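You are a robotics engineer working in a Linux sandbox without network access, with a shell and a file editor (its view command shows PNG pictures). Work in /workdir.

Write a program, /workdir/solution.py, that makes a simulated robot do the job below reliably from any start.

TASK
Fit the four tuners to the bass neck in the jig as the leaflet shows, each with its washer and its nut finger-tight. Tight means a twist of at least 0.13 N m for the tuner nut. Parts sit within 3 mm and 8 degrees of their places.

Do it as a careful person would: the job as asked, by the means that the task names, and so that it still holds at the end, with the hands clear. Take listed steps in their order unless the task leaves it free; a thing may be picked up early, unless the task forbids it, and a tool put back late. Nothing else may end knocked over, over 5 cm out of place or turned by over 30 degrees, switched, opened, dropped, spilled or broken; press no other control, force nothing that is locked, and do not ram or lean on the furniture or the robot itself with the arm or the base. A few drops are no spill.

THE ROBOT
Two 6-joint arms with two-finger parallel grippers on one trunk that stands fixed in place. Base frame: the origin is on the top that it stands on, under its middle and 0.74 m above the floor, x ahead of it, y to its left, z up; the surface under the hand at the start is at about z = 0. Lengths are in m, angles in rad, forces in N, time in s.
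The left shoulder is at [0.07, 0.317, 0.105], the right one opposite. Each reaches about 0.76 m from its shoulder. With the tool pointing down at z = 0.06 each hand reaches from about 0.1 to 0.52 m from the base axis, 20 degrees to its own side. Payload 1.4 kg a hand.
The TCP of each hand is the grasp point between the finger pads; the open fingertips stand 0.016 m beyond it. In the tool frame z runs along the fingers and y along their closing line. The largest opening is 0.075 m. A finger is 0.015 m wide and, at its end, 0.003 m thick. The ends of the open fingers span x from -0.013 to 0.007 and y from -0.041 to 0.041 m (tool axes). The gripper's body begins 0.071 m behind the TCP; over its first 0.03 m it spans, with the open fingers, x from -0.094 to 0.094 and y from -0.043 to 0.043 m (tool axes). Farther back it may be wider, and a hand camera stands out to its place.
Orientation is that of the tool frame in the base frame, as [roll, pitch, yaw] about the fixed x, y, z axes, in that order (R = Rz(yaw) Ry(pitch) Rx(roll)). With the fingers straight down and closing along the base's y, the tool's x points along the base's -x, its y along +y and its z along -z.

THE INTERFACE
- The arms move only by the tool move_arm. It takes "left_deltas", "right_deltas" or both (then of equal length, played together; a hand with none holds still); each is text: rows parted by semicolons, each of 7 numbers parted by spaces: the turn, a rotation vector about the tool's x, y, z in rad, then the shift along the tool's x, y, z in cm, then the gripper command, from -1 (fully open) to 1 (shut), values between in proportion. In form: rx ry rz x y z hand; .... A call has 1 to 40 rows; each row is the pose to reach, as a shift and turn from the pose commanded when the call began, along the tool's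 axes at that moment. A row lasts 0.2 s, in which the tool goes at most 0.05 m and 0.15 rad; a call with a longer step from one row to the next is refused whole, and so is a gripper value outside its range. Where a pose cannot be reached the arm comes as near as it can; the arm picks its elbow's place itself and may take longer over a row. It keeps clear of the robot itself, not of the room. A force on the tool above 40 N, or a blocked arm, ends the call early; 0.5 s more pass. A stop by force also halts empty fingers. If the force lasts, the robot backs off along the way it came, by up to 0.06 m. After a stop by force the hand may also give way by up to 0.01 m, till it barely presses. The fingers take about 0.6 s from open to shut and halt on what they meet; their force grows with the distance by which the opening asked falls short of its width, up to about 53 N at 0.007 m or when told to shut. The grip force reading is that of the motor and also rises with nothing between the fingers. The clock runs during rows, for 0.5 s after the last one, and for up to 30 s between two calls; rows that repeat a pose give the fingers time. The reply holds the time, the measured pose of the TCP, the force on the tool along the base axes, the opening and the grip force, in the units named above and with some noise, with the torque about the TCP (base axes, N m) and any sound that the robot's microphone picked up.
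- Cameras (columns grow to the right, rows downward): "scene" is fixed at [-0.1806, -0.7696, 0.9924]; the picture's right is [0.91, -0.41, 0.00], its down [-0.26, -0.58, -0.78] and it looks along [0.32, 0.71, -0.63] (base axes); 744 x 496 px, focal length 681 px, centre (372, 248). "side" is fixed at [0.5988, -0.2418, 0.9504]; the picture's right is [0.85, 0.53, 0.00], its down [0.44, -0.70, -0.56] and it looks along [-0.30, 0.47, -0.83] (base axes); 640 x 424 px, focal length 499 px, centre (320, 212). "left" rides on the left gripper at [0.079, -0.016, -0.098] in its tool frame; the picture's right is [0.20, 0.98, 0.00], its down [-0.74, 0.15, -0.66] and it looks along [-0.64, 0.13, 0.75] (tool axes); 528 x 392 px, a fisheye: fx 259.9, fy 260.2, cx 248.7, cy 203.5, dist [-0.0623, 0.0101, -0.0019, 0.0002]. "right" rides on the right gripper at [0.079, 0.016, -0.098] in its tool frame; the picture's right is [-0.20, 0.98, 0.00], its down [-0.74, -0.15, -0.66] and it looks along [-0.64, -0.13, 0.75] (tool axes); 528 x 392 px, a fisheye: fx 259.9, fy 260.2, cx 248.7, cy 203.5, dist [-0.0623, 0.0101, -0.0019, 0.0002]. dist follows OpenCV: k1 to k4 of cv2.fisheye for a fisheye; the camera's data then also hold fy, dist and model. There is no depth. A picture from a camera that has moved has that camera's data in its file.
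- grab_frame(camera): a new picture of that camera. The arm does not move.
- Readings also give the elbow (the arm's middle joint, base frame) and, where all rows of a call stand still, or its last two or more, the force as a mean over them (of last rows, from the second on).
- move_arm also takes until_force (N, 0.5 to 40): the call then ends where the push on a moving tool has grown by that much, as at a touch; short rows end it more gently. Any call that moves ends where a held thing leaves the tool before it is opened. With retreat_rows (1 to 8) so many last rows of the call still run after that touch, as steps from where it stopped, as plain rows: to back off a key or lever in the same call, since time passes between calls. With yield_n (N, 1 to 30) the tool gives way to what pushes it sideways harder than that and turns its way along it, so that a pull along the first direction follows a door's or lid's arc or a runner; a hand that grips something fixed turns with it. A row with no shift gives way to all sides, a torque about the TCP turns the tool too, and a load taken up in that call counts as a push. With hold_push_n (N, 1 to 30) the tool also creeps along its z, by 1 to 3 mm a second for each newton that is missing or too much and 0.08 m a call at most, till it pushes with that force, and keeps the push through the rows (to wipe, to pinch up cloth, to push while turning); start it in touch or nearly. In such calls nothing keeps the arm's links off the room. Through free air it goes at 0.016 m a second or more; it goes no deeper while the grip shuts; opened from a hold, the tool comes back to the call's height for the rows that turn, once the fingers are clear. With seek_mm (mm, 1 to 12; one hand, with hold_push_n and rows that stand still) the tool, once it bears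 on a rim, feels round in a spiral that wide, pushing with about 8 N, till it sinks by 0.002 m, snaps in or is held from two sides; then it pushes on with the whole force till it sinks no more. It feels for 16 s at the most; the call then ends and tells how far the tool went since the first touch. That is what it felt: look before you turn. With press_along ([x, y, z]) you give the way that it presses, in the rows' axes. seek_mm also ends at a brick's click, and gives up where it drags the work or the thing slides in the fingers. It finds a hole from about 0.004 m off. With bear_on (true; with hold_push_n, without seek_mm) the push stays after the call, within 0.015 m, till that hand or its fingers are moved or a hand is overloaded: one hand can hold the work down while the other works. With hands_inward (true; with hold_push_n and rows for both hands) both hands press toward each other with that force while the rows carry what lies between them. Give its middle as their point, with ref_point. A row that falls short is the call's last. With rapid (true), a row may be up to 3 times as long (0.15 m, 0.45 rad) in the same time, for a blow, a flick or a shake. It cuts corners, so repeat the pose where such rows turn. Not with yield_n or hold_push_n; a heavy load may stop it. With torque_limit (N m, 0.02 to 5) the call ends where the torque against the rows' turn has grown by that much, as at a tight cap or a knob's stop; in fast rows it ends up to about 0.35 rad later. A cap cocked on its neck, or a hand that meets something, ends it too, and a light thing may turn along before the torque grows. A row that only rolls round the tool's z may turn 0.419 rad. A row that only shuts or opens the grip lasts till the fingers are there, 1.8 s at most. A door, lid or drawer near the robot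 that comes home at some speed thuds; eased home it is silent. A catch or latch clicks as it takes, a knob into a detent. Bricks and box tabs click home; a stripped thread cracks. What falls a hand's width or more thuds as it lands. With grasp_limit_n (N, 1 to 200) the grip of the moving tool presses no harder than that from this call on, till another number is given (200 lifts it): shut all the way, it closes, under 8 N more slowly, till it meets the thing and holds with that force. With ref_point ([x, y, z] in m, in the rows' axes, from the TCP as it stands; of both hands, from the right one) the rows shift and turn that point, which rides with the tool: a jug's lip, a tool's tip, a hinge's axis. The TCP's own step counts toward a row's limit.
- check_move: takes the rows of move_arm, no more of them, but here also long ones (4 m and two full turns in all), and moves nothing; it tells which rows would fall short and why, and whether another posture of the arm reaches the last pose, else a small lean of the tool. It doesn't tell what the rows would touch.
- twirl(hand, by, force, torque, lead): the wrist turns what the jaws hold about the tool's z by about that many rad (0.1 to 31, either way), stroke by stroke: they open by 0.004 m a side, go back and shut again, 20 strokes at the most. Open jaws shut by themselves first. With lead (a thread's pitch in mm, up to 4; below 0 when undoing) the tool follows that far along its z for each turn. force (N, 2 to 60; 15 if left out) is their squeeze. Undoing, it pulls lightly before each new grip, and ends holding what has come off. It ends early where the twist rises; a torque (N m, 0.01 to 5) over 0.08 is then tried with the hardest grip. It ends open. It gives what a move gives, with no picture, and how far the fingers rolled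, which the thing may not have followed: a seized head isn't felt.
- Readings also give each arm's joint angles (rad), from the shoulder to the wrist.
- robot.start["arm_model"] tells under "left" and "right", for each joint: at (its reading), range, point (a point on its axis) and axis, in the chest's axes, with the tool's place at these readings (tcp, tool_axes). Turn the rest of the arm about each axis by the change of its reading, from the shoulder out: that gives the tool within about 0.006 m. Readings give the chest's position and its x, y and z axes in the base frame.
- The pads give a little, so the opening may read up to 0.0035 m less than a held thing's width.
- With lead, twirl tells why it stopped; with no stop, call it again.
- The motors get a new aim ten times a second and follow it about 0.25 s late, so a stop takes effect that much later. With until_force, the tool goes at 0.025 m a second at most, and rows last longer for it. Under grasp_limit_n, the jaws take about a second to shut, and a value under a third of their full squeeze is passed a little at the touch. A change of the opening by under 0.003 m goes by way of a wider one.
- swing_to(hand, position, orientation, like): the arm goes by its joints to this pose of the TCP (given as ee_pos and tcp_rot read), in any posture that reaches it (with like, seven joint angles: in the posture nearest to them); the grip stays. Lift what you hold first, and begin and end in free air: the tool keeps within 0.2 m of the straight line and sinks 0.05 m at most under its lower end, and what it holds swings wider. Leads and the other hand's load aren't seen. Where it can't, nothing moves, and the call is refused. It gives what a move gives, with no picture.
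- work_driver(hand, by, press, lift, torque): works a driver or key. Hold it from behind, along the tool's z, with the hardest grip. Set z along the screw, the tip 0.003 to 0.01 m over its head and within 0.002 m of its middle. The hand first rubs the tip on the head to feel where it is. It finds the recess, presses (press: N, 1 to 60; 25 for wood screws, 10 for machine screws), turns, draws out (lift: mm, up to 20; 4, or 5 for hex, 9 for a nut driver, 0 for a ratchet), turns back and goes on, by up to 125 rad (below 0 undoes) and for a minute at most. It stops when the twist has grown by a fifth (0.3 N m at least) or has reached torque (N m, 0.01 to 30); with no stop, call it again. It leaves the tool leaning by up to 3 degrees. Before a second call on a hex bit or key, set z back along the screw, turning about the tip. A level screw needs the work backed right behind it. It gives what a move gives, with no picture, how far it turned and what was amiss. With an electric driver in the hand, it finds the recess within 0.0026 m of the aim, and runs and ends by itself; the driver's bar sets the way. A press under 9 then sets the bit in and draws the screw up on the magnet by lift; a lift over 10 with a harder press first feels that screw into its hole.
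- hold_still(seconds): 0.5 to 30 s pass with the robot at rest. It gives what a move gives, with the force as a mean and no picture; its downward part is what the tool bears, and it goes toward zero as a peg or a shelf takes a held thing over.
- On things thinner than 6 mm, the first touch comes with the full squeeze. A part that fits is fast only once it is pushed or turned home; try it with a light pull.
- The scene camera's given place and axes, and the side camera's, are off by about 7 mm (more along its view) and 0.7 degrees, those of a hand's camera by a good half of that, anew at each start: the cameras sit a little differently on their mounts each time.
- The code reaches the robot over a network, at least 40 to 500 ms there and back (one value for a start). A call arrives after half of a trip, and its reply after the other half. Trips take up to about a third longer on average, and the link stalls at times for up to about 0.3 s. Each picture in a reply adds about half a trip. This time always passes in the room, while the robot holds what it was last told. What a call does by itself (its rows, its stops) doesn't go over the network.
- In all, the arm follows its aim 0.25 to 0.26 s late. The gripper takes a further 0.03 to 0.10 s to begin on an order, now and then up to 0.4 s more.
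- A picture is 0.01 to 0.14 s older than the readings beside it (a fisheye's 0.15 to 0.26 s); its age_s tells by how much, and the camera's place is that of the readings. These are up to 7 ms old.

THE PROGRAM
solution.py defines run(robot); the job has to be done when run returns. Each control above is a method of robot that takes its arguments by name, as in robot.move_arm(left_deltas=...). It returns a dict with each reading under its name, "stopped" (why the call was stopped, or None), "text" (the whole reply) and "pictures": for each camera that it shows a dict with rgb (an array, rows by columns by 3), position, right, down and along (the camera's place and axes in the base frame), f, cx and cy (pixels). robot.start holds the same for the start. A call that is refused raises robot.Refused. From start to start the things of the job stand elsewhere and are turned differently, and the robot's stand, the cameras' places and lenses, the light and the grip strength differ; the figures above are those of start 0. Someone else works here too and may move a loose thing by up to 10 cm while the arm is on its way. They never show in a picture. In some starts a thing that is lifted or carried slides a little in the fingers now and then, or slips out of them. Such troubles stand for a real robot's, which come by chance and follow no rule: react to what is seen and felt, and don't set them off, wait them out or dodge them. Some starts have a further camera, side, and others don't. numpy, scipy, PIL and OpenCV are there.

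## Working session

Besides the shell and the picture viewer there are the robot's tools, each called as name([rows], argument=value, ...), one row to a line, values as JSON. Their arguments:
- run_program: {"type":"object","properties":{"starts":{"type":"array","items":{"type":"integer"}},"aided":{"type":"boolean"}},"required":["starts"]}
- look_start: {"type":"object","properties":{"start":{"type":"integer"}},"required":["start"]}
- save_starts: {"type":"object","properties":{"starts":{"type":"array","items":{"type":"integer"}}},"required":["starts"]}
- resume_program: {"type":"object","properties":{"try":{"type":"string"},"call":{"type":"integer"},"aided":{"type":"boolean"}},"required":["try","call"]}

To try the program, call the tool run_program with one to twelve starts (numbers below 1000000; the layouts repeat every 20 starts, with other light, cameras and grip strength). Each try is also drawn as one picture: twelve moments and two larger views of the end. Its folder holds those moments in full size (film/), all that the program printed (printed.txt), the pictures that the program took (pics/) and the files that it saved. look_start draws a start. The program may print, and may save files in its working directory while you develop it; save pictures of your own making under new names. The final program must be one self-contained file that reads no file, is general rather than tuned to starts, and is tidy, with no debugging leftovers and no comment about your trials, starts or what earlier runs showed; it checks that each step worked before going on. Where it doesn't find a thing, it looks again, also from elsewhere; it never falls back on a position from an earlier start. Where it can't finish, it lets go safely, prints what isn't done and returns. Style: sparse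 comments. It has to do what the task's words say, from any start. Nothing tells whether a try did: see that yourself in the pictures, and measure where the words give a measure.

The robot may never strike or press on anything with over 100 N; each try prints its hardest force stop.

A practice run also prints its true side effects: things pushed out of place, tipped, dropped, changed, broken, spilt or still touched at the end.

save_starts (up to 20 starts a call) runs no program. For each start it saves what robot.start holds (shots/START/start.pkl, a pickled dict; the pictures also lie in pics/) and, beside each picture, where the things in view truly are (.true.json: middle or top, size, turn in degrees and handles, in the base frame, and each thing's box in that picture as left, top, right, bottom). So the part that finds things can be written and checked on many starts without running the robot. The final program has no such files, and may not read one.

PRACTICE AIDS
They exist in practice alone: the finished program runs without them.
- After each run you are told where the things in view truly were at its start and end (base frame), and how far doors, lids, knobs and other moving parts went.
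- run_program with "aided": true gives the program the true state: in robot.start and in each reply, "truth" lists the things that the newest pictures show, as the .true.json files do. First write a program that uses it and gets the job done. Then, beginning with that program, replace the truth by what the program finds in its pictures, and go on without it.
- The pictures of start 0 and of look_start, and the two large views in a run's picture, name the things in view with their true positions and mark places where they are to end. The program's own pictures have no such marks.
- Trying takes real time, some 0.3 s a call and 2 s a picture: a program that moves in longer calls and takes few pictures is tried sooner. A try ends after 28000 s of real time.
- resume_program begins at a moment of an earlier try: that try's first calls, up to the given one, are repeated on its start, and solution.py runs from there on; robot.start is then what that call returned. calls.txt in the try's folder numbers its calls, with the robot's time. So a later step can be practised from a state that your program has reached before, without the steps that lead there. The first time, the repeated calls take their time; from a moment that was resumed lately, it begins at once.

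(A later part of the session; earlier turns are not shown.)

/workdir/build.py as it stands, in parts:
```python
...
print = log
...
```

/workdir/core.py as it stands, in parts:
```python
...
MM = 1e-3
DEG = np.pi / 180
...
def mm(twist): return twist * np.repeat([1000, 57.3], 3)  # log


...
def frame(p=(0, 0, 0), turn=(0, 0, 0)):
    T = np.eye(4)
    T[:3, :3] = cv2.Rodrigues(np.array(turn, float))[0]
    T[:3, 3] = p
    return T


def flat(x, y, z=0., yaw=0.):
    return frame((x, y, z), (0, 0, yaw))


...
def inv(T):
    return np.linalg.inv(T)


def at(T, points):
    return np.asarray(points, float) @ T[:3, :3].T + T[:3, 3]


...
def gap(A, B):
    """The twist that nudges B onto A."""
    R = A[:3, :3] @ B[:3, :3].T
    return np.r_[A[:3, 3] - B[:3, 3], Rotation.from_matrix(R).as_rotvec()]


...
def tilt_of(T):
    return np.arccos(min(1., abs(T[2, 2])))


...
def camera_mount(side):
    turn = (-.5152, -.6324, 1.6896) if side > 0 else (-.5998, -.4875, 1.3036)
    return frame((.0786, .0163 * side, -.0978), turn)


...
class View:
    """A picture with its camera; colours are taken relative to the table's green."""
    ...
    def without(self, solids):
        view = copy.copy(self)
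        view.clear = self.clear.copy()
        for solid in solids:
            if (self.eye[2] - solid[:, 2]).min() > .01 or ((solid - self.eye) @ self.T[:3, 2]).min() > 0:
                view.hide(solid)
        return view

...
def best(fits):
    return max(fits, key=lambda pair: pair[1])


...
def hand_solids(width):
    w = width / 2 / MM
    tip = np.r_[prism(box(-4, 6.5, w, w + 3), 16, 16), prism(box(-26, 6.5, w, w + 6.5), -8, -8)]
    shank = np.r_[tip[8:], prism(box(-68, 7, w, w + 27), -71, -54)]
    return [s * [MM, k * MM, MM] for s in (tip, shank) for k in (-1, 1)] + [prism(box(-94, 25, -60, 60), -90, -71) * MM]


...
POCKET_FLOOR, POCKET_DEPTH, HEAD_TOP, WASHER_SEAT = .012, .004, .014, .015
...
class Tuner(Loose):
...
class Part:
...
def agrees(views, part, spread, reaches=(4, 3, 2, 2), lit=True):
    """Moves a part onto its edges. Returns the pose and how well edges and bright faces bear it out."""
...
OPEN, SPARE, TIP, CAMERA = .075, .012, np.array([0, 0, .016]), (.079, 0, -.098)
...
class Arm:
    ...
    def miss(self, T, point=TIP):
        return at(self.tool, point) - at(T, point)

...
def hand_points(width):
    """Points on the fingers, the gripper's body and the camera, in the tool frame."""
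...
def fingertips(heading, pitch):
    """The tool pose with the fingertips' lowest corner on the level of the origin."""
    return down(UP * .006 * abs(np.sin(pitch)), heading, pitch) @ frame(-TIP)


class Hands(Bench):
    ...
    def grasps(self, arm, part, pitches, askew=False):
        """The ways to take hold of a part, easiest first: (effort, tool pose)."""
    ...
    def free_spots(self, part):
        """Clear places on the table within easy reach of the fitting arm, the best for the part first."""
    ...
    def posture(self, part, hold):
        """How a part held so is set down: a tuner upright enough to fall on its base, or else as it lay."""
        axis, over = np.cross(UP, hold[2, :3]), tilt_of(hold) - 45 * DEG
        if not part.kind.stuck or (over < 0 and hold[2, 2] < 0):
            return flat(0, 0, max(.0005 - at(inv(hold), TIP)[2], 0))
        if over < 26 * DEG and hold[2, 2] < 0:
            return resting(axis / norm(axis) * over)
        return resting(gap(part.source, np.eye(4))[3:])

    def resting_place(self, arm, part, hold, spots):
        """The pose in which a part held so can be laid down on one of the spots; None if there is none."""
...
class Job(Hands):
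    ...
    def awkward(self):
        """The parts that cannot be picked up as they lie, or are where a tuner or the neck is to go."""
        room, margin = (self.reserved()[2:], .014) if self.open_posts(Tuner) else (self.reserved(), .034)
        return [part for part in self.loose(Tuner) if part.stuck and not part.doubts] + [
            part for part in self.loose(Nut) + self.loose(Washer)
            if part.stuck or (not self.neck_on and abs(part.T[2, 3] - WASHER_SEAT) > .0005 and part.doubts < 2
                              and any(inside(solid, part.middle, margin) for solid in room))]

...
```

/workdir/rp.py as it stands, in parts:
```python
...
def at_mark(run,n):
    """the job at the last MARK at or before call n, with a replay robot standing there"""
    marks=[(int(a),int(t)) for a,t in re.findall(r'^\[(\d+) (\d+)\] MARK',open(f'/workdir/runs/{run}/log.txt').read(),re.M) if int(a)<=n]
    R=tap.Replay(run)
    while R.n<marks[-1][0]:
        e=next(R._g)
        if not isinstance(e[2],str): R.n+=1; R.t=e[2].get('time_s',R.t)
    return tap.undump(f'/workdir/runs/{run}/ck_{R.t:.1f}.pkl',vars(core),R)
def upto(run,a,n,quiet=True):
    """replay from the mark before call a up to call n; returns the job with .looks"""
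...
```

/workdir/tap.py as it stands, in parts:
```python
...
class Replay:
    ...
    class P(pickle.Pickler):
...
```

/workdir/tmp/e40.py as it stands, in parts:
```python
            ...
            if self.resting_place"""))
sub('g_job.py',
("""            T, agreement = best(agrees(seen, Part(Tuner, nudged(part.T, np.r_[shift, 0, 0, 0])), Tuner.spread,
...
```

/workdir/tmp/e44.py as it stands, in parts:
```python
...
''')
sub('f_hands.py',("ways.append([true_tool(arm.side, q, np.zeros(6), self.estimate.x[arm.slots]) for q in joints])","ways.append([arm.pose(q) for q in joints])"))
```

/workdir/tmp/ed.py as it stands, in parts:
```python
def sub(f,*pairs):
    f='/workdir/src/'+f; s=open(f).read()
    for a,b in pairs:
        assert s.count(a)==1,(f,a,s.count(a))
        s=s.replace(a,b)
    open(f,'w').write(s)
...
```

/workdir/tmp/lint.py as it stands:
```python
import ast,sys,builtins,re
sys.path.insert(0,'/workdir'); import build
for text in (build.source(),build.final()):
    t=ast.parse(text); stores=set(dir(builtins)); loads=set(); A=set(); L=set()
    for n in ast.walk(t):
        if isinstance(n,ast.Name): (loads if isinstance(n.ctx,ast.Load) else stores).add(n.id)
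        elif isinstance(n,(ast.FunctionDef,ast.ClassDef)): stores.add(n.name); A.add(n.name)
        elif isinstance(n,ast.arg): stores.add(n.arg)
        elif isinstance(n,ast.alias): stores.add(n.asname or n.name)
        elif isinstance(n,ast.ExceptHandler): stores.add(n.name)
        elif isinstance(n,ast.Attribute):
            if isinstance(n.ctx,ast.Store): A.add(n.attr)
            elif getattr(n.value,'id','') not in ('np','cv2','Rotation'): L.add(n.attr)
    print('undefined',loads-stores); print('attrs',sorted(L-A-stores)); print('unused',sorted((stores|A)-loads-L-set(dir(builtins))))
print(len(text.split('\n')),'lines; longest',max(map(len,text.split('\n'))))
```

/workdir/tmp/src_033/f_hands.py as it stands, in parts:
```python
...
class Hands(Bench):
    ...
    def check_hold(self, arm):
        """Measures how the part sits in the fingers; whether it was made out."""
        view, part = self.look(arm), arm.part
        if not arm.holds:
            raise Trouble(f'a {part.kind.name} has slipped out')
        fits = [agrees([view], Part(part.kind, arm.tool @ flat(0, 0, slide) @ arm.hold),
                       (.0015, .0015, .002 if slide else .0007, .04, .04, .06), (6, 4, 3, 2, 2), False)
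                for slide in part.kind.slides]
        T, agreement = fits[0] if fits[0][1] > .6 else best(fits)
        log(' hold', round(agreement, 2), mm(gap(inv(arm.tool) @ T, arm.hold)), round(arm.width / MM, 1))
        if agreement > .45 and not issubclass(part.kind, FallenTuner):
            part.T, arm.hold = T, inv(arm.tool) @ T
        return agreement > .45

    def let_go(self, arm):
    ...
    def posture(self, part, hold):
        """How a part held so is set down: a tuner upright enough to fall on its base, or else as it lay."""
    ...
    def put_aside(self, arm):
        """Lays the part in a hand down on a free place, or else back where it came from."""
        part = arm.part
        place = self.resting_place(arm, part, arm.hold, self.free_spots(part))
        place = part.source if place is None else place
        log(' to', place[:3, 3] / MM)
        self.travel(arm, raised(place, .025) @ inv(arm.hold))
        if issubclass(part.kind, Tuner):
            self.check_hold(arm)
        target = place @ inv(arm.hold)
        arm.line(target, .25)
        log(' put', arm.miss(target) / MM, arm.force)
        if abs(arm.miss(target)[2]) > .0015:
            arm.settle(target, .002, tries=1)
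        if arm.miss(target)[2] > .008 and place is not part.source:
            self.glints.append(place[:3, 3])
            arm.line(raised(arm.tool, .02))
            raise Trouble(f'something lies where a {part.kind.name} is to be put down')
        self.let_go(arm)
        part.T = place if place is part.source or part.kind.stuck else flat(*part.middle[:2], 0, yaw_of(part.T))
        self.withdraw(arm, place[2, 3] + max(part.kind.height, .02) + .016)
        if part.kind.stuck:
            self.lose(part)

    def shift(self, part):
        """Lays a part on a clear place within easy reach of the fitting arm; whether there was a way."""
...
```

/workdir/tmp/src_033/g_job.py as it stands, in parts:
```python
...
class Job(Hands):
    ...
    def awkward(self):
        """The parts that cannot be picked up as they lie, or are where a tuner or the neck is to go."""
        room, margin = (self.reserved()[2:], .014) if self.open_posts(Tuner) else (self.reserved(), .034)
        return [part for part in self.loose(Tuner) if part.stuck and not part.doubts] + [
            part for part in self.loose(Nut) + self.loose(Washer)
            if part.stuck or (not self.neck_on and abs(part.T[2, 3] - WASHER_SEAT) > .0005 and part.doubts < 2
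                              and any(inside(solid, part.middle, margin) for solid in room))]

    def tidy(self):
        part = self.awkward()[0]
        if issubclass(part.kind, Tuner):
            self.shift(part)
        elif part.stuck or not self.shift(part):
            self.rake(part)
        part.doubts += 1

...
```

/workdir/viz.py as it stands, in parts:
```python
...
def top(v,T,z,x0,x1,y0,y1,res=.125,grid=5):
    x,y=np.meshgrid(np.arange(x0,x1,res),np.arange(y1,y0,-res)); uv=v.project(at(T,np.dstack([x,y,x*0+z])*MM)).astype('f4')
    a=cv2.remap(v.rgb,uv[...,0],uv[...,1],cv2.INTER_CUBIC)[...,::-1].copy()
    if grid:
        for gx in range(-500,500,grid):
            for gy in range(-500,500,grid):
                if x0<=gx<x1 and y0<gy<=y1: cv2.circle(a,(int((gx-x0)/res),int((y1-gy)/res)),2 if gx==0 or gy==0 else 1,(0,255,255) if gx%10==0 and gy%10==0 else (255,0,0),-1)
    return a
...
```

View /workdir/v/a.png

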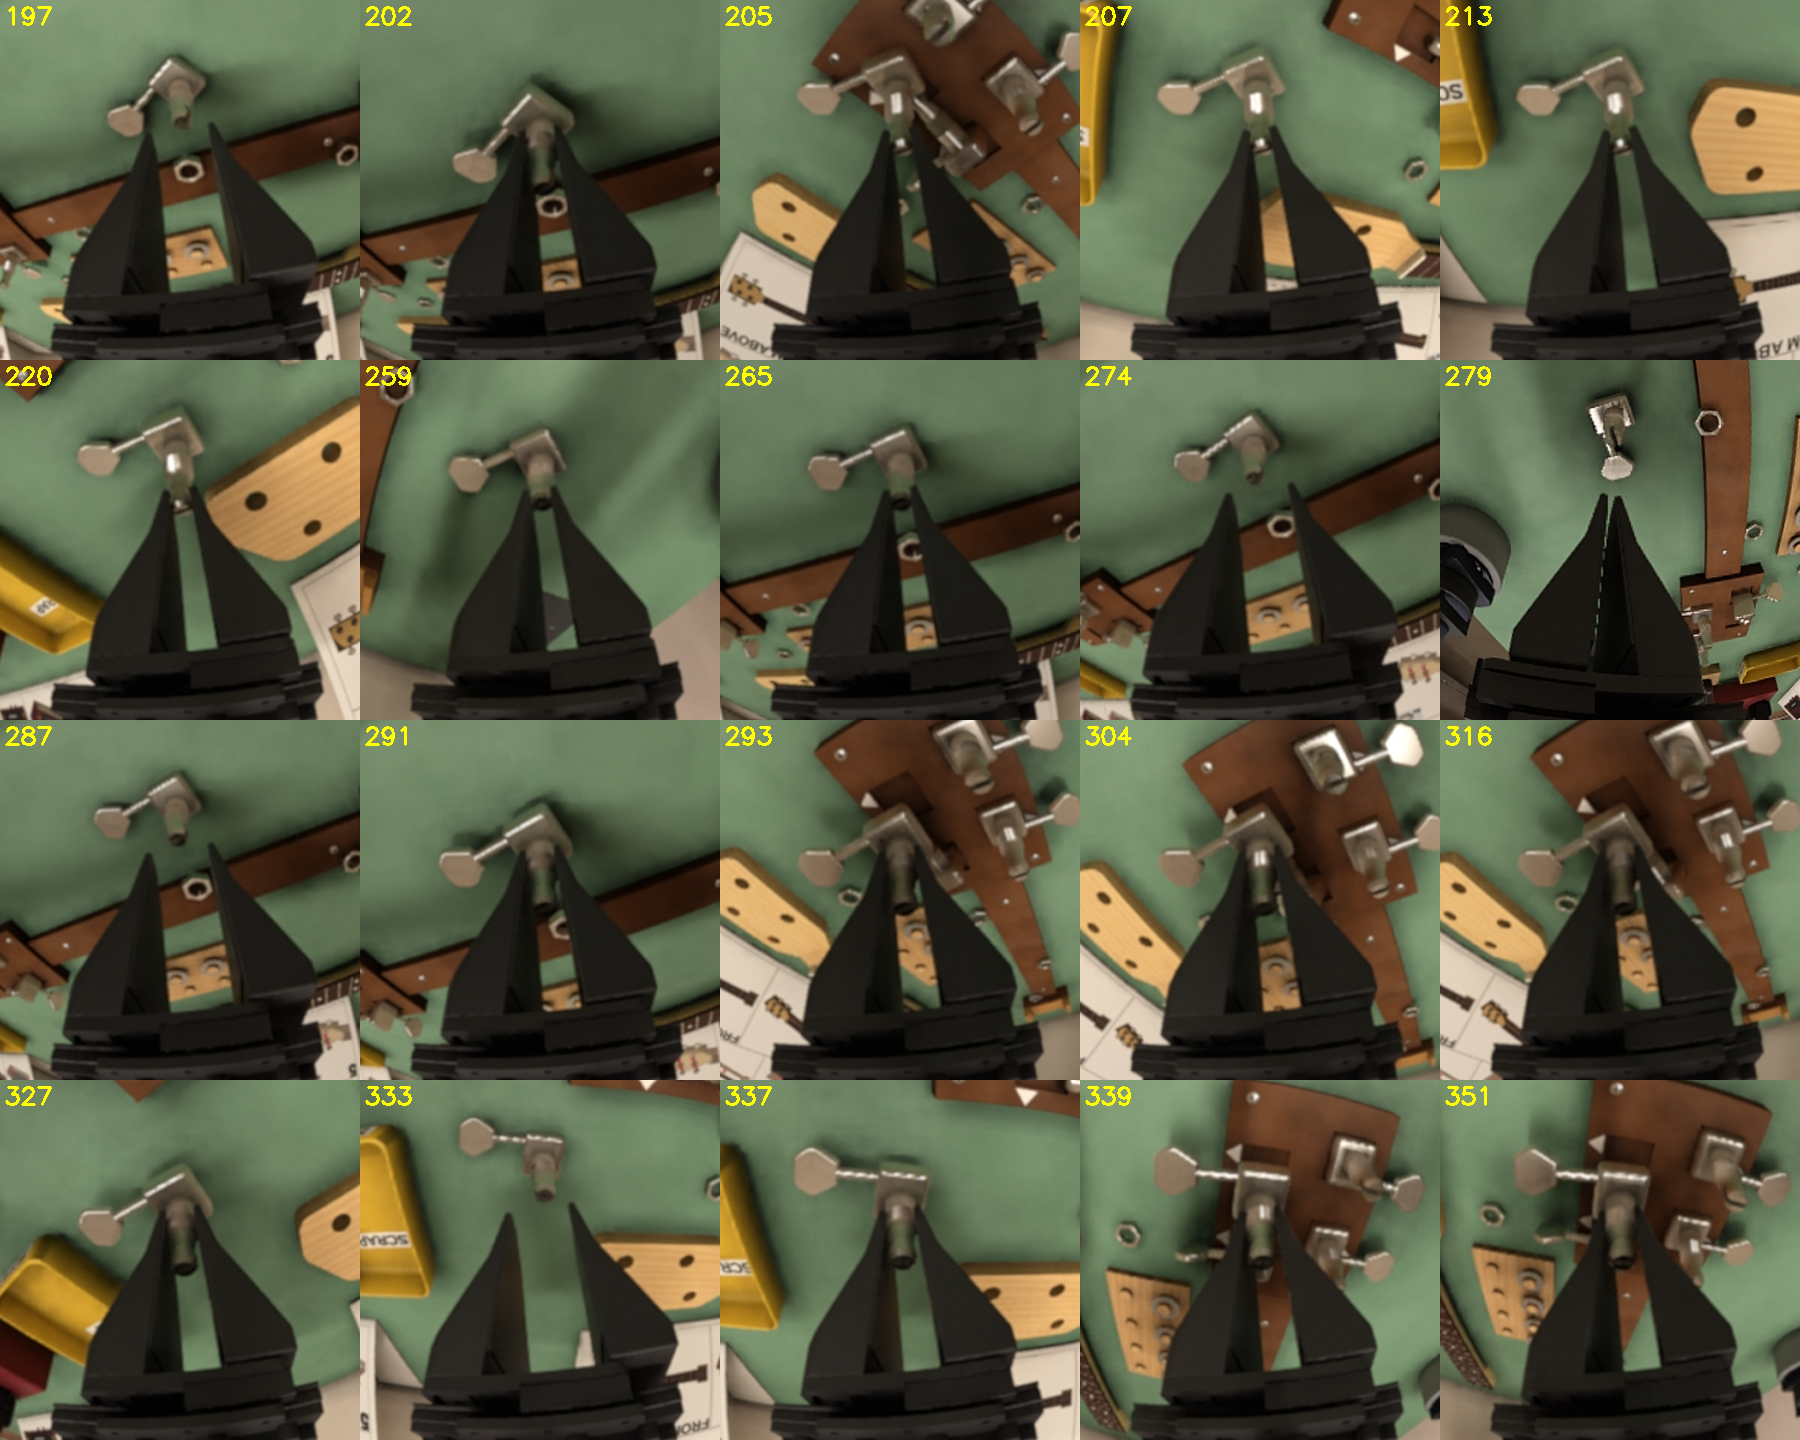

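```bash
cd /workdir; export OMP_NUM_THREADS=1 OPENBLAS_NUM_THREADS=1; cat > tmp/t_rest.py <<'E'
import sys; sys.path.insert(0,'/workdir')
from rp import *
import time
b=at_mark('034_start93',177); part=b.awkward()[0]; print(part.T[:3,3]/MM)
opts=sorted(((e+.3*(arm is not b.fitter),arm,T) for arm in b.arms for e,T in b.grasps(arm,part,range(-45,46,5),askew=True)[:3]),key=lambda o:o[0])
e,arm,T=opts[0]; hold=inv(T)@part.T; spots=b.free_spots(part); rng=np.random.default_rng(0); bad=0
for i in range(16):
    h=frame(rng.normal(0,.0008,3)*[1,.3,1],rng.normal(0,.02,3))@hold
    t=time.time(); P=b.resting_place(arm,part,h,spots); bad+=P is None
    print('tip over underside %.1f'%(at(inv(h),TIP)[2]/MM),'lowest %.1f'%(at(inv(h),core.hand_points(.031))[:,2].min()/MM),None if P is None else P[:3,3]/MM, round(time.time()-t,1))
print('no place',bad)
E
python build.py; python tmp/t_rest.py; sed -n 1,80p src/b_view.py; grep -n "def fit" -A45 src/b_view.py | head -90
```

```text
[246.9 112.6  10. ]
tip over underside 2.2 lowest 1.7 [180. 100.   0.] 0.1
tip over underside 1.2 lowest 0.3 None 2.7
tip over underside 0.6 lowest -0.2 None 3.0
tip over underside 1.6 lowest 0.7 [180. 100.   0.] 0.1
tip over underside 1.2 lowest 0.3 None 3.3
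tip over underside 1.5 lowest 0.7 [180. 100.   0.] 0.1
tip over underside 2.3 lowest 1.4 [180. 100.   0.] 0.1
tip over underside 2.1 lowest 1.2 [180. 100.   0.] 0.0
tip over underside 2.1 lowest 1.1 [180. 100.   0.] 0.1
tip over underside 2.0 lowest 1.3 [180. 100.   0.] 0.0
tip over underside 3.1 lowest 2.3 [180. 100.   0.] 0.0
tip over underside 2.4 lowest 1.0 [180. 100.   0.] 0.0
tip over underside 3.2 lowest 2.2 [180. 100.   0.] 0.0
tip over underside 1.9 lowest 1.2 [180. 100.   0.] 0.0
tip over underside 2.1 lowest 1.2 [180. 100.   0.] 0.0
tip over underside 1.4 lowest 0.5 [180. 100.   0.] 0.1
no place 3
# ---------------------------------------------------------------- pictures

TABLE, BRIGHT, DARK, METAL, PALE = range(5)
FINE = .5  # the weight of repeating edges, which count only once the fit is close
ALWAYS, NEAR, FAR = (-1, 1), (.12, 1), (-1, -.03)


def ramp(x, a, b):
    return np.clip((x - a) / (b - a), 0, 1)


def sample(image, uv):
    flatter = uv.astype(np.float32).reshape(len(uv), -1, 2)
    out = cv2.remap(image, flatter[..., 0], flatter[..., 1], cv2.INTER_LINEAR)
    return out.reshape(uv.shape[:-1] + image.shape[2:])


class View:
    """A picture with its camera; colours are taken relative to the table's green."""

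    def __init__(self, picture):
        self.T = frame(picture['position'])
        self.T[:3, :3] = Rotation.from_matrix(np.c_[picture['right'], picture['down'], picture['along']]).as_matrix()
        self.focal = np.array([picture['f'], picture.get('fy', picture['f'])])
        self.centre = np.array([picture['cx'], picture['cy']])
        self.dist = picture.get('dist') if picture.get('model') == 'fisheye' else None
        rgb = cv2.GaussianBlur(picture['rgb'].astype(np.float32), (0, 0), .7)
        log = np.log(rgb + 4)
        green = (log[..., 1] - log[..., 0] > .12) & (log[..., 1] - log[..., 2] > .05) & (rgb[..., 1] > 35)
        log -= np.median(log[green], 0) if green.sum() > 500 else np.log([105, 130, 100])
        self.light, self.red, self.blue = log.mean(2), log[..., 0] - log[..., 1], log[..., 2] - log[..., 1]
        self.table = ramp(self.red, .2, .08) * ramp(self.light, -1.5, -1.1)
        self.wood = ramp(self.blue, -.02, -.1) * ramp(self.red, .1, .25)
        self.grey = ramp(self.red, .05, .22) * ramp(self.red, .62, .48) * ramp(self.blue, -.12, .04)
        self.metal = self.grey * ramp(self.light, -.9, -.5)
        self.brown = self.wood * ramp(self.red, .48, .56) * ramp(self.light, .1, -.1)
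        self.pale = self.wood * ramp(self.red, .58, .5) * ramp(self.light, -.5, -.2)
        self.rose = ramp(self.red, .4, .5) * ramp(self.blue, -.14, -.06)
        self.layers = np.dstack([rgb, self.light]), np.dstack([self.red, self.metal, self.pale])
        self.clear = np.ones(self.light.shape, np.uint8)
        if self.dist is not None:
            self.clear = cv2.circle(0 * self.clear, tuple(map(int, self.centre)), int(1.03 * self.focal[0]), 1, -1)

    @property
    def eye(self):
        return self.T[:3, 3]

    def project(self, points):
        X = (points - self.eye) @ self.T[:3, :3]
        if self.dist is None:
            return X[..., :2] / np.maximum(X[..., 2:], 1e-3) * self.focal + self.centre
        r = norm(X[..., :2]) + 1e-12
        t = np.minimum(np.arctan2(r, X[..., 2]), 1.6)
        scale = t * np.polyval([*self.dist[::-1], 1], t * t) / r
        return X[..., :2] * scale[..., None] * self.focal + self.centre

    def sees(self, points):
        return sample(self.clear, self.project(points)) > 0

    def hide(self, points, margin=2):
        """Marks the outline of a convex solid as being in the way."""
        pairs = (points[:, None] + points[None]).reshape(-1, 3) / 2
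        hull = cv2.convexHull(self.project(pairs).round().astype(np.int32))
        cv2.fillConvexPoly(self.clear, hull, 0)
        cv2.polylines(self.clear, [hull], True, 0, 2 * margin + 1)

    def shaded(self):
        """The view with metal as dark as it may be in the hand's shadow."""
        view = copy.copy(self)
        view.metal = self.grey * ramp(self.light, -1.7, -1.2)
        view.layers = self.layers[0], np.dstack([self.red, view.metal, self.pale])
        return view

    def without(self, solids):
        view = copy.copy(self)
        view.clear = self.clear.copy()
        for solid in solids:
            if (self.eye[2] - solid[:, 2]).min() > .01 or ((solid - self.eye) @ self.T[:3, 2]).min() > 0:
                view.hide(solid)
        return view
145:def fit(views, shape, T, spread, reaches=(6, 4, 3, 2, 2)):
146-    """Moves a shape onto its edges. Returns its pose and the share of edge points that agree."""
147-    start, prior = T, np.diag(1 / np.square(spread))
148-    for reach in reaches:
149-        A, b, good, seen = prior.copy(), prior @ gap(start, T), 0, 0
150-        for view in views:
151-            X, normal, hit, weight = view.edges(shape, T, reach)
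152-            miss, slope = view.misses(X, normal, hit)
153-            J, w = levers(X, slope, T), trust(miss, weight, 1.5 * reach)
154-            A, b = A + J.T @ (J * w[:, None]), b - J.T @ (w * miss)
155-            good, seen = good + np.prod(share(miss, weight)), seen + weight.sum()
156-        T = nudged(T, np.linalg.solve(A, b))
157-    return T, good / max(seen, 8)
158-
159-
160-def best(fits):
161-    return max(fits, key=lambda pair: pair[1])
162-
163-
164-# ---------------------------------------------------------------- shapes (mm)
165-# One row an edge point: place, tangent, outward way, kind, the facings that show it, weight.
166-
167-def edge(a, b, n, kind, facing=ALWAYS, out=None, weight=1., trim=.1):
168-    a, b = np.array(a, float), np.array(b, float)
169-    t = (b - a) / norm(b - a)
170-    s = trim + (1 - 2 * trim) * (np.arange(n) + .5) / n
171-    rest = np.r_[t, (t[1], -t[0], 0) if out is None else out, kind, facing, weight]
172-    return np.c_[(a + s[:, None] * (b - a)) * MM, np.tile(rest, (n, 1))]
173-
174-
175-def outline(corners, z, counts, kind, facing=ALWAYS, **more):
176-    ends = zip(corners, np.roll(corners, -1, 0), np.broadcast_to(counts, len(corners)))
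177-    return np.vstack([edge([*a, z], [*b, z], n, kind, facing, **more) for a, b, n in ends if n])
178-
179-
180-def circle(x, y, z, r, n, kind, facing=ALWAYS, weight=1., inward=False):
181-    out = ring(1, n)
182-    return np.c_[(r * out + [x, y, z]) * MM, ring(1, n, 0, np.pi / 2), -out if inward else out,
183-                 np.tile(np.r_[kind, facing, weight], (n, 1))]
184-
185-
186-def finger_shape(width):
187-    w, rows = width / 2 / MM, []
188-    for s in (-1, 1):
189-        rows += [edge([6.5, s * (w + 3.25), 13], [6.4, s * (w + 6.1), -3], 10, DARK, out=[0, s, 0], trim=0),
190-                 edge([6.6, s * (w + 6.8), -10], [6.6, s * (w + 15.05), -30], 10, DARK, out=[0, s, 0], trim=0),
```

```bash
cd /workdir; export OMP_NUM_THREADS=1 OPENBLAS_NUM_THREADS=1; python - <<'E'
import sys; sys.path.insert(0,'tmp')
from ed import *
sub('f_hands.py',("            return flat(0, 0, max(.0005 - at(inv(hold), TIP)[2], 0))\n",
"            return flat(0, 0, np.clip(.0012 - at(inv(hold), hand_points(part.kind.width + SPARE))[:, 2].min(), 0, .006))\n"))
E
python build.py; python tmp/t_rest.py | tail -3
cat > tmp/t_slid.py <<'E'
import sys,glob,json,time; sys.path.insert(0,'/workdir')
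from rp import *
from core import *
def load(run,n):
    f=glob.glob(f'/workdir/runs/{run}/pics/{n:03d}_[lr]*.png')[0]; c=json.load(open(f[:-4]+'.json')); c['rgb']=cv2.imread(f)[...,::-1].copy(); v=View(c); v.rgb=c['rgb']
    tool=v.T@inv(camera_mount(1 if 'right' in f else -1)); return v,tool
run='033_start89'; v,tool=load(run,202); v=v.without([at(tool,s) for s in hand_solids(.0127)])
fits=[agrees([v],Part(Tuner,tool@flat(dx,dy,0)@inv(flat(0,0,.021)@fingertips(h,p*DEG))),(.003,.003,.001,.04,.04,.06),(6,4,3,2,2),False) for h in np.arange(0,360,10)*DEG for p in (-10,0,10) for dx,dy in [(0,0)]]
T,a=best(fits); hold=inv(tool)@T; print(a,hold[:3,3]/MM,tilt_of(hold)/DEG)
for n in (205,207,213,220,226,233,239,246,252,259,265):
    v,tool=load(run,n); v=v.without([at(tool,s) for s in hand_solids(.0094)]); row=[]
    for turn in (0,-15,15,-30,30):
        t=time.time()
        fits=[agrees([v],Part(Tuner,tool@flat(0,0,s)@hold@flat(0,0,0,turn*DEG)),(.0015,.0015,.002 if s else .0007,.04,.04,.06),(6,4,3,2,2),False) for s in Tuner.slides]
        T,a=best(fits); row.append(f'{turn}:{a:.2f}/{gap(inv(tool)@T,hold)[2]/MM:.0f}'); 
        if turn==0 or a>top[1]: top=(T,a)
    print(n,*row,mm(gap(inv(tool)@top[0],hold)),round(time.time()-t,2))
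E
python tmp/t_slid.py
```

```text
tip over underside 2.1 lowest 1.2 [180. 100.   0.] 0.0
tip over underside 1.4 lowest 0.5 [180.  100.    0.7] 0.0
no place 0
0.4993040788971808 [ 4.4 -0.8 37.7] 10.064610756631716
205 0:0.23/30 -15:0.11/5 15:0.24/30 -30:0.12/15 30:0.26/25 [  0.    1.   25.2  -4.7  -0.  -29.2] 0.07
207 0:0.18/-0 -15:0.08/10 15:0.27/-0 -30:0.07/10 30:0.48/5 [ -0.    1.8   5.   -4.4   0.1 -28.2] 0.07
213 0:0.17/-0 -15:0.08/5 15:0.27/-0 -30:0.07/10 30:0.48/10 [ -0.    2.2  10.1  -4.2   0.2 -28.8] 0.11
220 0:0.25/0 -15:0.13/5 15:0.34/-0 -30:0.10/30 30:0.48/5 [ -0.    1.7   5.   -4.4   0.1 -27.8] 0.07
226 0:0.18/-0 -15:0.15/5 15:0.16/15 -30:0.46/31 30:0.48/0 [ -0.    2.    0.   -4.3   0.2 -28.9] 0.08
233 0:0.11/20 -15:0.11/16 15:0.27/-0 -30:0.42/32 30:0.54/5 [ -0.1   1.5   5.   -4.5   0.2 -28.8] 0.1
239 0:0.16/5 -15:0.13/10 15:0.14/10 -30:0.46/32 30:0.53/5 [  0.    1.5   5.   -4.6   0.1 -29.2] 0.07
246 0:0.17/5 -15:0.22/20 15:0.31/-0 -30:0.26/20 30:0.52/10 [ -0.3   1.8   9.7  -4.5   0.3 -28.7] 0.07
252 0:0.16/5 -15:0.16/15 15:0.38/-0 -30:0.21/15 30:0.25/10 [ -0.5   1.1  -0.1  -2.3   0.2 -16. ] 0.07
259 0:0.23/10 -15:0.17/15 15:0.32/-0 -30:0.20/15 30:0.30/10 [ -0.3   1.2  -0.   -2.3   0.1 -16. ] 0.1
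265 0:0.16/-0 -15:0.15/15 15:0.37/-0 -30:0.18/15 30:0.49/10 [ -0.    1.8  10.   -4.4   0.1 -28.7] 0.1
```

```bash
cd /workdir; export OMP_NUM_THREADS=1 OPENBLAS_NUM_THREADS=1; python - <<'E'
import sys; sys.path.insert(0,'tmp')
from ed import *
sub('f_hands.py',
("""            return flat(0, 0, np.clip(.0012 - at(inv(hold), hand_points(part.kind.width + SPARE))[:, 2].min(), 0, .006))
""","""            lowest = at(inv(hold), hand_points(part.kind.width + SPARE))[:, 2].min()
            return flat(0, 0, np.clip(.0012 - lowest, 0, .006))
"""),
("""            part.T, arm.hold = T, inv(arm.tool) @ T
        return agreement > .45
""","""            arm.hold = inv(arm.tool) @ T
        elif part.kind is Tuner and arm.width < .011 and at(inv(arm.hold), TIP)[2] < .03:
            arm.hold = flat(0, 0, .025) @ arm.hold  # only the thin end of its post is left between the fingers
        part.T = arm.tool @ arm.hold
        return agreement > .45
"""),
("""        if issubclass(part.kind, Tuner):
            self.check_hold(arm)
        target = place @ inv(arm.hold)
""","""        sure = not issubclass(part.kind, Tuner) or self.check_hold(arm)
        target = place @ inv(arm.hold)
"""),
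("if arm.miss(target)[2] > .008 and place is not part.source:","if sure and arm.miss(target)[2] > .008 and place is not part.source:"))
sub('g_job.py',
("""            if part.stuck or (not self.neck_on and abs(part.T[2, 3] - WASHER_SEAT) > .0005 and part.doubts < 2
""","""            if part.stuck or (not self.neck_on and abs(part.T[2, 3] - WASHER_SEAT) > .0005
"""),
("        elif part.stuck or not self.shift(part):","        elif part.stuck or part.doubts > 1 or not self.shift(part):"))
E
diff -r tmp/src_033 src
python build.py; grep -n "doubts" src/*.py
```

```text
diff -r tmp/src_033/f_hands.py src/f_hands.py
202c202,205
<             part.T, arm.hold = T, inv(arm.tool) @ T
---
>             arm.hold = inv(arm.tool) @ T
>         elif part.kind is Tuner and arm.width < .011 and at(inv(arm.hold), TIP)[2] < .03:
>             arm.hold = flat(0, 0, .025) @ arm.hold  # only the thin end of its post is left between the fingers
>         part.T = arm.tool @ arm.hold
245c248,249
<             return flat(0, 0, max(.0005 - at(inv(hold), TIP)[2], 0))
---
>             lowest = at(inv(hold), hand_points(part.kind.width + SPARE))[:, 2].min()
>             return flat(0, 0, np.clip(.0012 - lowest, 0, .006))
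269,270c273
<         if issubclass(part.kind, Tuner):
<             self.check_hold(arm)
---
>         sure = not issubclass(part.kind, Tuner) or self.check_hold(arm)
276c279
<         if arm.miss(target)[2] > .008 and place is not part.source:
---
>         if sure and arm.miss(target)[2] > .008 and place is not part.source:
diff -r tmp/src_033/g_job.py src/g_job.py
100c100
<             if part.stuck or (not self.neck_on and abs(part.T[2, 3] - WASHER_SEAT) > .0005 and part.doubts < 2
---
>             if part.stuck or (not self.neck_on and abs(part.T[2, 3] - WASHER_SEAT) > .0005
107c107
<         elif part.stuck or not self.shift(part):
---
>         elif part.stuck or part.doubts > 1 or not self.shift(part):
src/b_wparts.py:119:        self.post, self.doubts, self.tries, self.moves = None, 0, 0, 0
src/g_job.py:98:        return [part for part in self.loose(Tuner) if part.stuck and not part.doubts] + [
src/g_job.py:107:        elif part.stuck or part.doubts > 1 or not self.shift(part):
src/g_job.py:109:        part.doubts += 1
src/g_job.py:201:            if part.doubts < 3 and (agreement < .5 or norm(gap(T, part.T)[:3]) > self.leeway):
src/g_job.py:202:                part.T, part.post, part.doubts = T, None, part.doubts + 1
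src/g_job.py:308:            part.doubts = 2
```

```bash
cd /workdir; export OMP_NUM_THREADS=1 OPENBLAS_NUM_THREADS=1; cat runs/0[23]*/log.txt | grep "grip tuner" | awk '{print $5}' | sort -n | uniq -c | head -12; python - <<'E'
import sys; sys.path.insert(0,'/workdir')
from rp import *
for run,a,n in (('034_start89',122,150),('034_start93',165,200)):
    b=upto(run,a,n,quiet=False)
E
python build.py final; python tmp/lint.py; cp solution.py tmp/solution_035.py; rm -rf tmp/src_035; cp -r src tmp/src_035
```

```text
      1 4.3
      1 4.4
      1 4.5
      1 4.6
      1 4.7
      1 12.1
      3 12.2
      8 12.3
     23 12.4
     51 12.5
     68 12.6
     90 12.7
[122] shift Tuner left 0.3 [292.4 315.9  -0. ] 0
[125] look left {'jig', 'board', 'neck'}  [-0.2 -0.6 -0.1 -0.   0.  -0.1]
[125]  confirm tuner 0.85 [ 0.2 -0.1 -0.   0.  -0.   0.2]
[126]  down [ 0.4 -0.8  0.6] [-0.1  0.1  0.9]
[127]  grip tuner 12.7 [ 0.2 -0.5  0.3] [-0.2 -0.3  0.7]
[129] look left {'neck'}  [-0.2  0.1 -0.3  0.   0.1  0. ]
[129]  hold 0.78 [ 1.3  0.4 20.4 -0.1 -0.6  5.8] 9.4
[129]  to [170.  90.   0.]
[129]  carry [117, 117, 117, 117, 117, 117, 117, 117, 117, 117, 117, 97, 87, 87, 87, 87, 87, 87, 87, 87]
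[131] look left {'jig', 'board', 'neck'}  [-0.2 -0.5 -0.  -0.   0.  -0.1]
[131]  hold 0.84 [ 0.8  0.2 -0.   1.4 -1.9  0.7] 9.4
[132]  put [ 0.6 -0.3 -0.5] [ 0.  -0.1 -0.8]
[134] fetch tuner right 0.49 [169.8  89.3   0. ] 0
[137] look right {'jig', 'board'}  [-0.  -0.1  0.1 -0.1 -0.   0. ]
[137]  confirm tuner 0.83 [ 0.1  1.8 -0.  -0.   0.  -1. ]
[138]  down [0.8 1.2 3.2] [0.9 0.3 1.4]
[139]  settle [-1.1 -0.5  0.5] [ 0.4  0.9  2.5  0.4 -0.2  0.8]
[140]  grip tuner 12.7 [-1.4 -0.4  0.5] [-0.7 -2.  -0. ]
[142] look right {'jig'}  [-0.3 -0.1 -0.6 -0.1  0.   0. ]
[142]  hold 0.93 [-0.2  0.  -0.1 -0.1  0.2  0.4] 12.7
[142]  carry [54, 55, 55, 55, 55, 66, 66, 66, 66, 66, 66, 66, 66, 66, 66, 65, 75, 75, 75, 74]
[144] look right {'jig', 'board', 'neck'}  [-0.2 -0.  -0.2 -0.   0.1 -0. ]
[144]  hold 0.75 [ 0.1 -0.  -0.1  0.3  0.1  0.5] 12.7
[145]  settle [-1.4  2.7  0.5] [ 1.7  0.9  1.3 -0.5 -1.3  1.2]
[146]  settle [-0.3  2.2 -0.1] [ 1.7  0.7  0.7 -1.7 -3.5  2.3]
[147]  settle [-1.1  0.5  0.7] [ 1.3  1.6 -1.8  1.6 -5.4  2.6]
[151]  home 2 1 [ 1.7 -0.5 -1.1 -0.1 -0.5 -0.1] [1.1 1.2 0.8]
[154] shift Tuner left 0.5 [421.  377.2  -0. ] 0
[157] look left {'neck'}  [-0.6  0.4 -0.9  0.   0.2  0. ]
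[165] shift Nut right 0.01 [276.3  35.3  10. ] 0
[167] look right {'jig', 'board', 'neck'}  [ 0.9 -0.5  0.  -0.  -0.  -0.1]
[167]  confirm nut 0.96 [-0.  -0.2  0.   0.  -0.  -0.1]
[168]  down [-0.8  0.1  3.3] [-0.1  0.5  0.7]
[169]  settle [-0.4  0.5  1.4] [ 0.4  0.6  1.3  0.4  0.1 -0.3]
[170]  grip nut 17.9 [-0.4  0.6  1.5] [ 0.1  0.2 -0.2]
[172] look right {'jig', 'board', 'neck'}  [ 0.2  0.2 -0.2  0.   0.  -0. ]
[172]  hold 0.54 [-0.5 -0.1  1.9  0.4 -0.4 -0.6] 17.9
[172]  to [180.  40.   0.]
[172]  carry [42, 42, 43, 43, 43, 43, 42, 42]
[174]  put [-0.9  0.5  1.1] [0.1 0.4 0.5]
[177] shift Nut right 0.27 [246.9 112.6  10. ] 5
[179] look right {'jig', 'board', 'neck'}  [-0.5  0.4  0.5  0.1 -0.   0.1]
[179]  confirm nut 0.82 [-0.1  0.1  0.   0.  -0.   2.9]
[180]  down [0.1 1.3 7.9] [0.4 0.1 1.1]
[181]  settle [-1.2 -0.3  1. ] [ 0.7  0.   3.4 -0.3  0.8  0.3]
[182]  grip nut 18.3 [-0.9 -0.7  1.4] [-1.1 -3.1 -0.4]
[184] look right {'neck', 'board'} {'jig'} [-0.  -0.6 -0.3 -0.1  0.  -0.1]
[184]  hold 0.77 [-1.4  0.5 -0.3 -0.1 -1.9 -0.9] 18.3
[184]  to [180. 100.   0.]
[184]  carry [43, 44, 44, 44, 44, 43]
[186]  put [-0.9  1.3  4.2] [-0.1 -0.4  0.4]
[187]  settle [-0.9  0.2  1.6] [ 0.2  0.2  1.9  0.3 -0.9  0. ]
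[190] shift Nut left 1.29 [295.2 143.2  -0. ] 0
[193] look left {'jig', 'board'}  [ 0.2  0.   0.3 -0.  -0.1  0. ]
[193]  confirm nut 0.91 [-0.1 -0.8 -0.  -0.  -0.   1. ]
[194]  down [-0.   0.4  0.7] [-0.4 -0.2  0.7]
[195]  grip nut 19.8 [0.4 0.2 0.1] [ 0.4 -0.3  2.6]
[197] look left {'jig', 'board'}  [ 0.5 -0.1  0.2 -0.  -0.1  0. ]
[197]  hold 0.51 [-0.1 -0.2  0.1  0.7  1.9  0.6] 19.8
[197]  to [120. 110.   0.]
[197]  carry [44, 45, 46, 47, 47, 47, 48, 38, 37, 37, 37, 36, 36, 45, 44]
[199]  put [ 0.1 -1.2  0.1] [-0.8 -0.1  1.5]
[205] look right {'jig', 'board', 'neck'}  [-0.1 -0.2 -0.1 -0.   0.1 -0. ]
undefined set()
attrs ['Refused', 'add', 'append', 'argmax', 'as_euler', 'as_matrix', 'as_rotvec', 'astype', 'default_rng', 'get', 'grab_frame', 'items', 'join', 'multivariate_normal', 'pop', 'ravel', 'remove', 'reshape', 'solve', 'sort', 'split', 'tolist', 'transpose', 'values']
unused ['_', 'brown', 'rose', 'run', 'words']
undefined set()
attrs ['Refused', 'add', 'append', 'argmax', 'as_euler', 'as_matrix', 'as_rotvec', 'astype', 'default_rng', 'get', 'grab_frame', 'items', 'join', 'multivariate_normal', 'pop', 'ravel', 'remove', 'reshape', 'solve', 'sort', 'tolist', 'transpose', 'values']
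unused ['_', 'brown', 'rose', 'run']
2077 lines; longest 129
```

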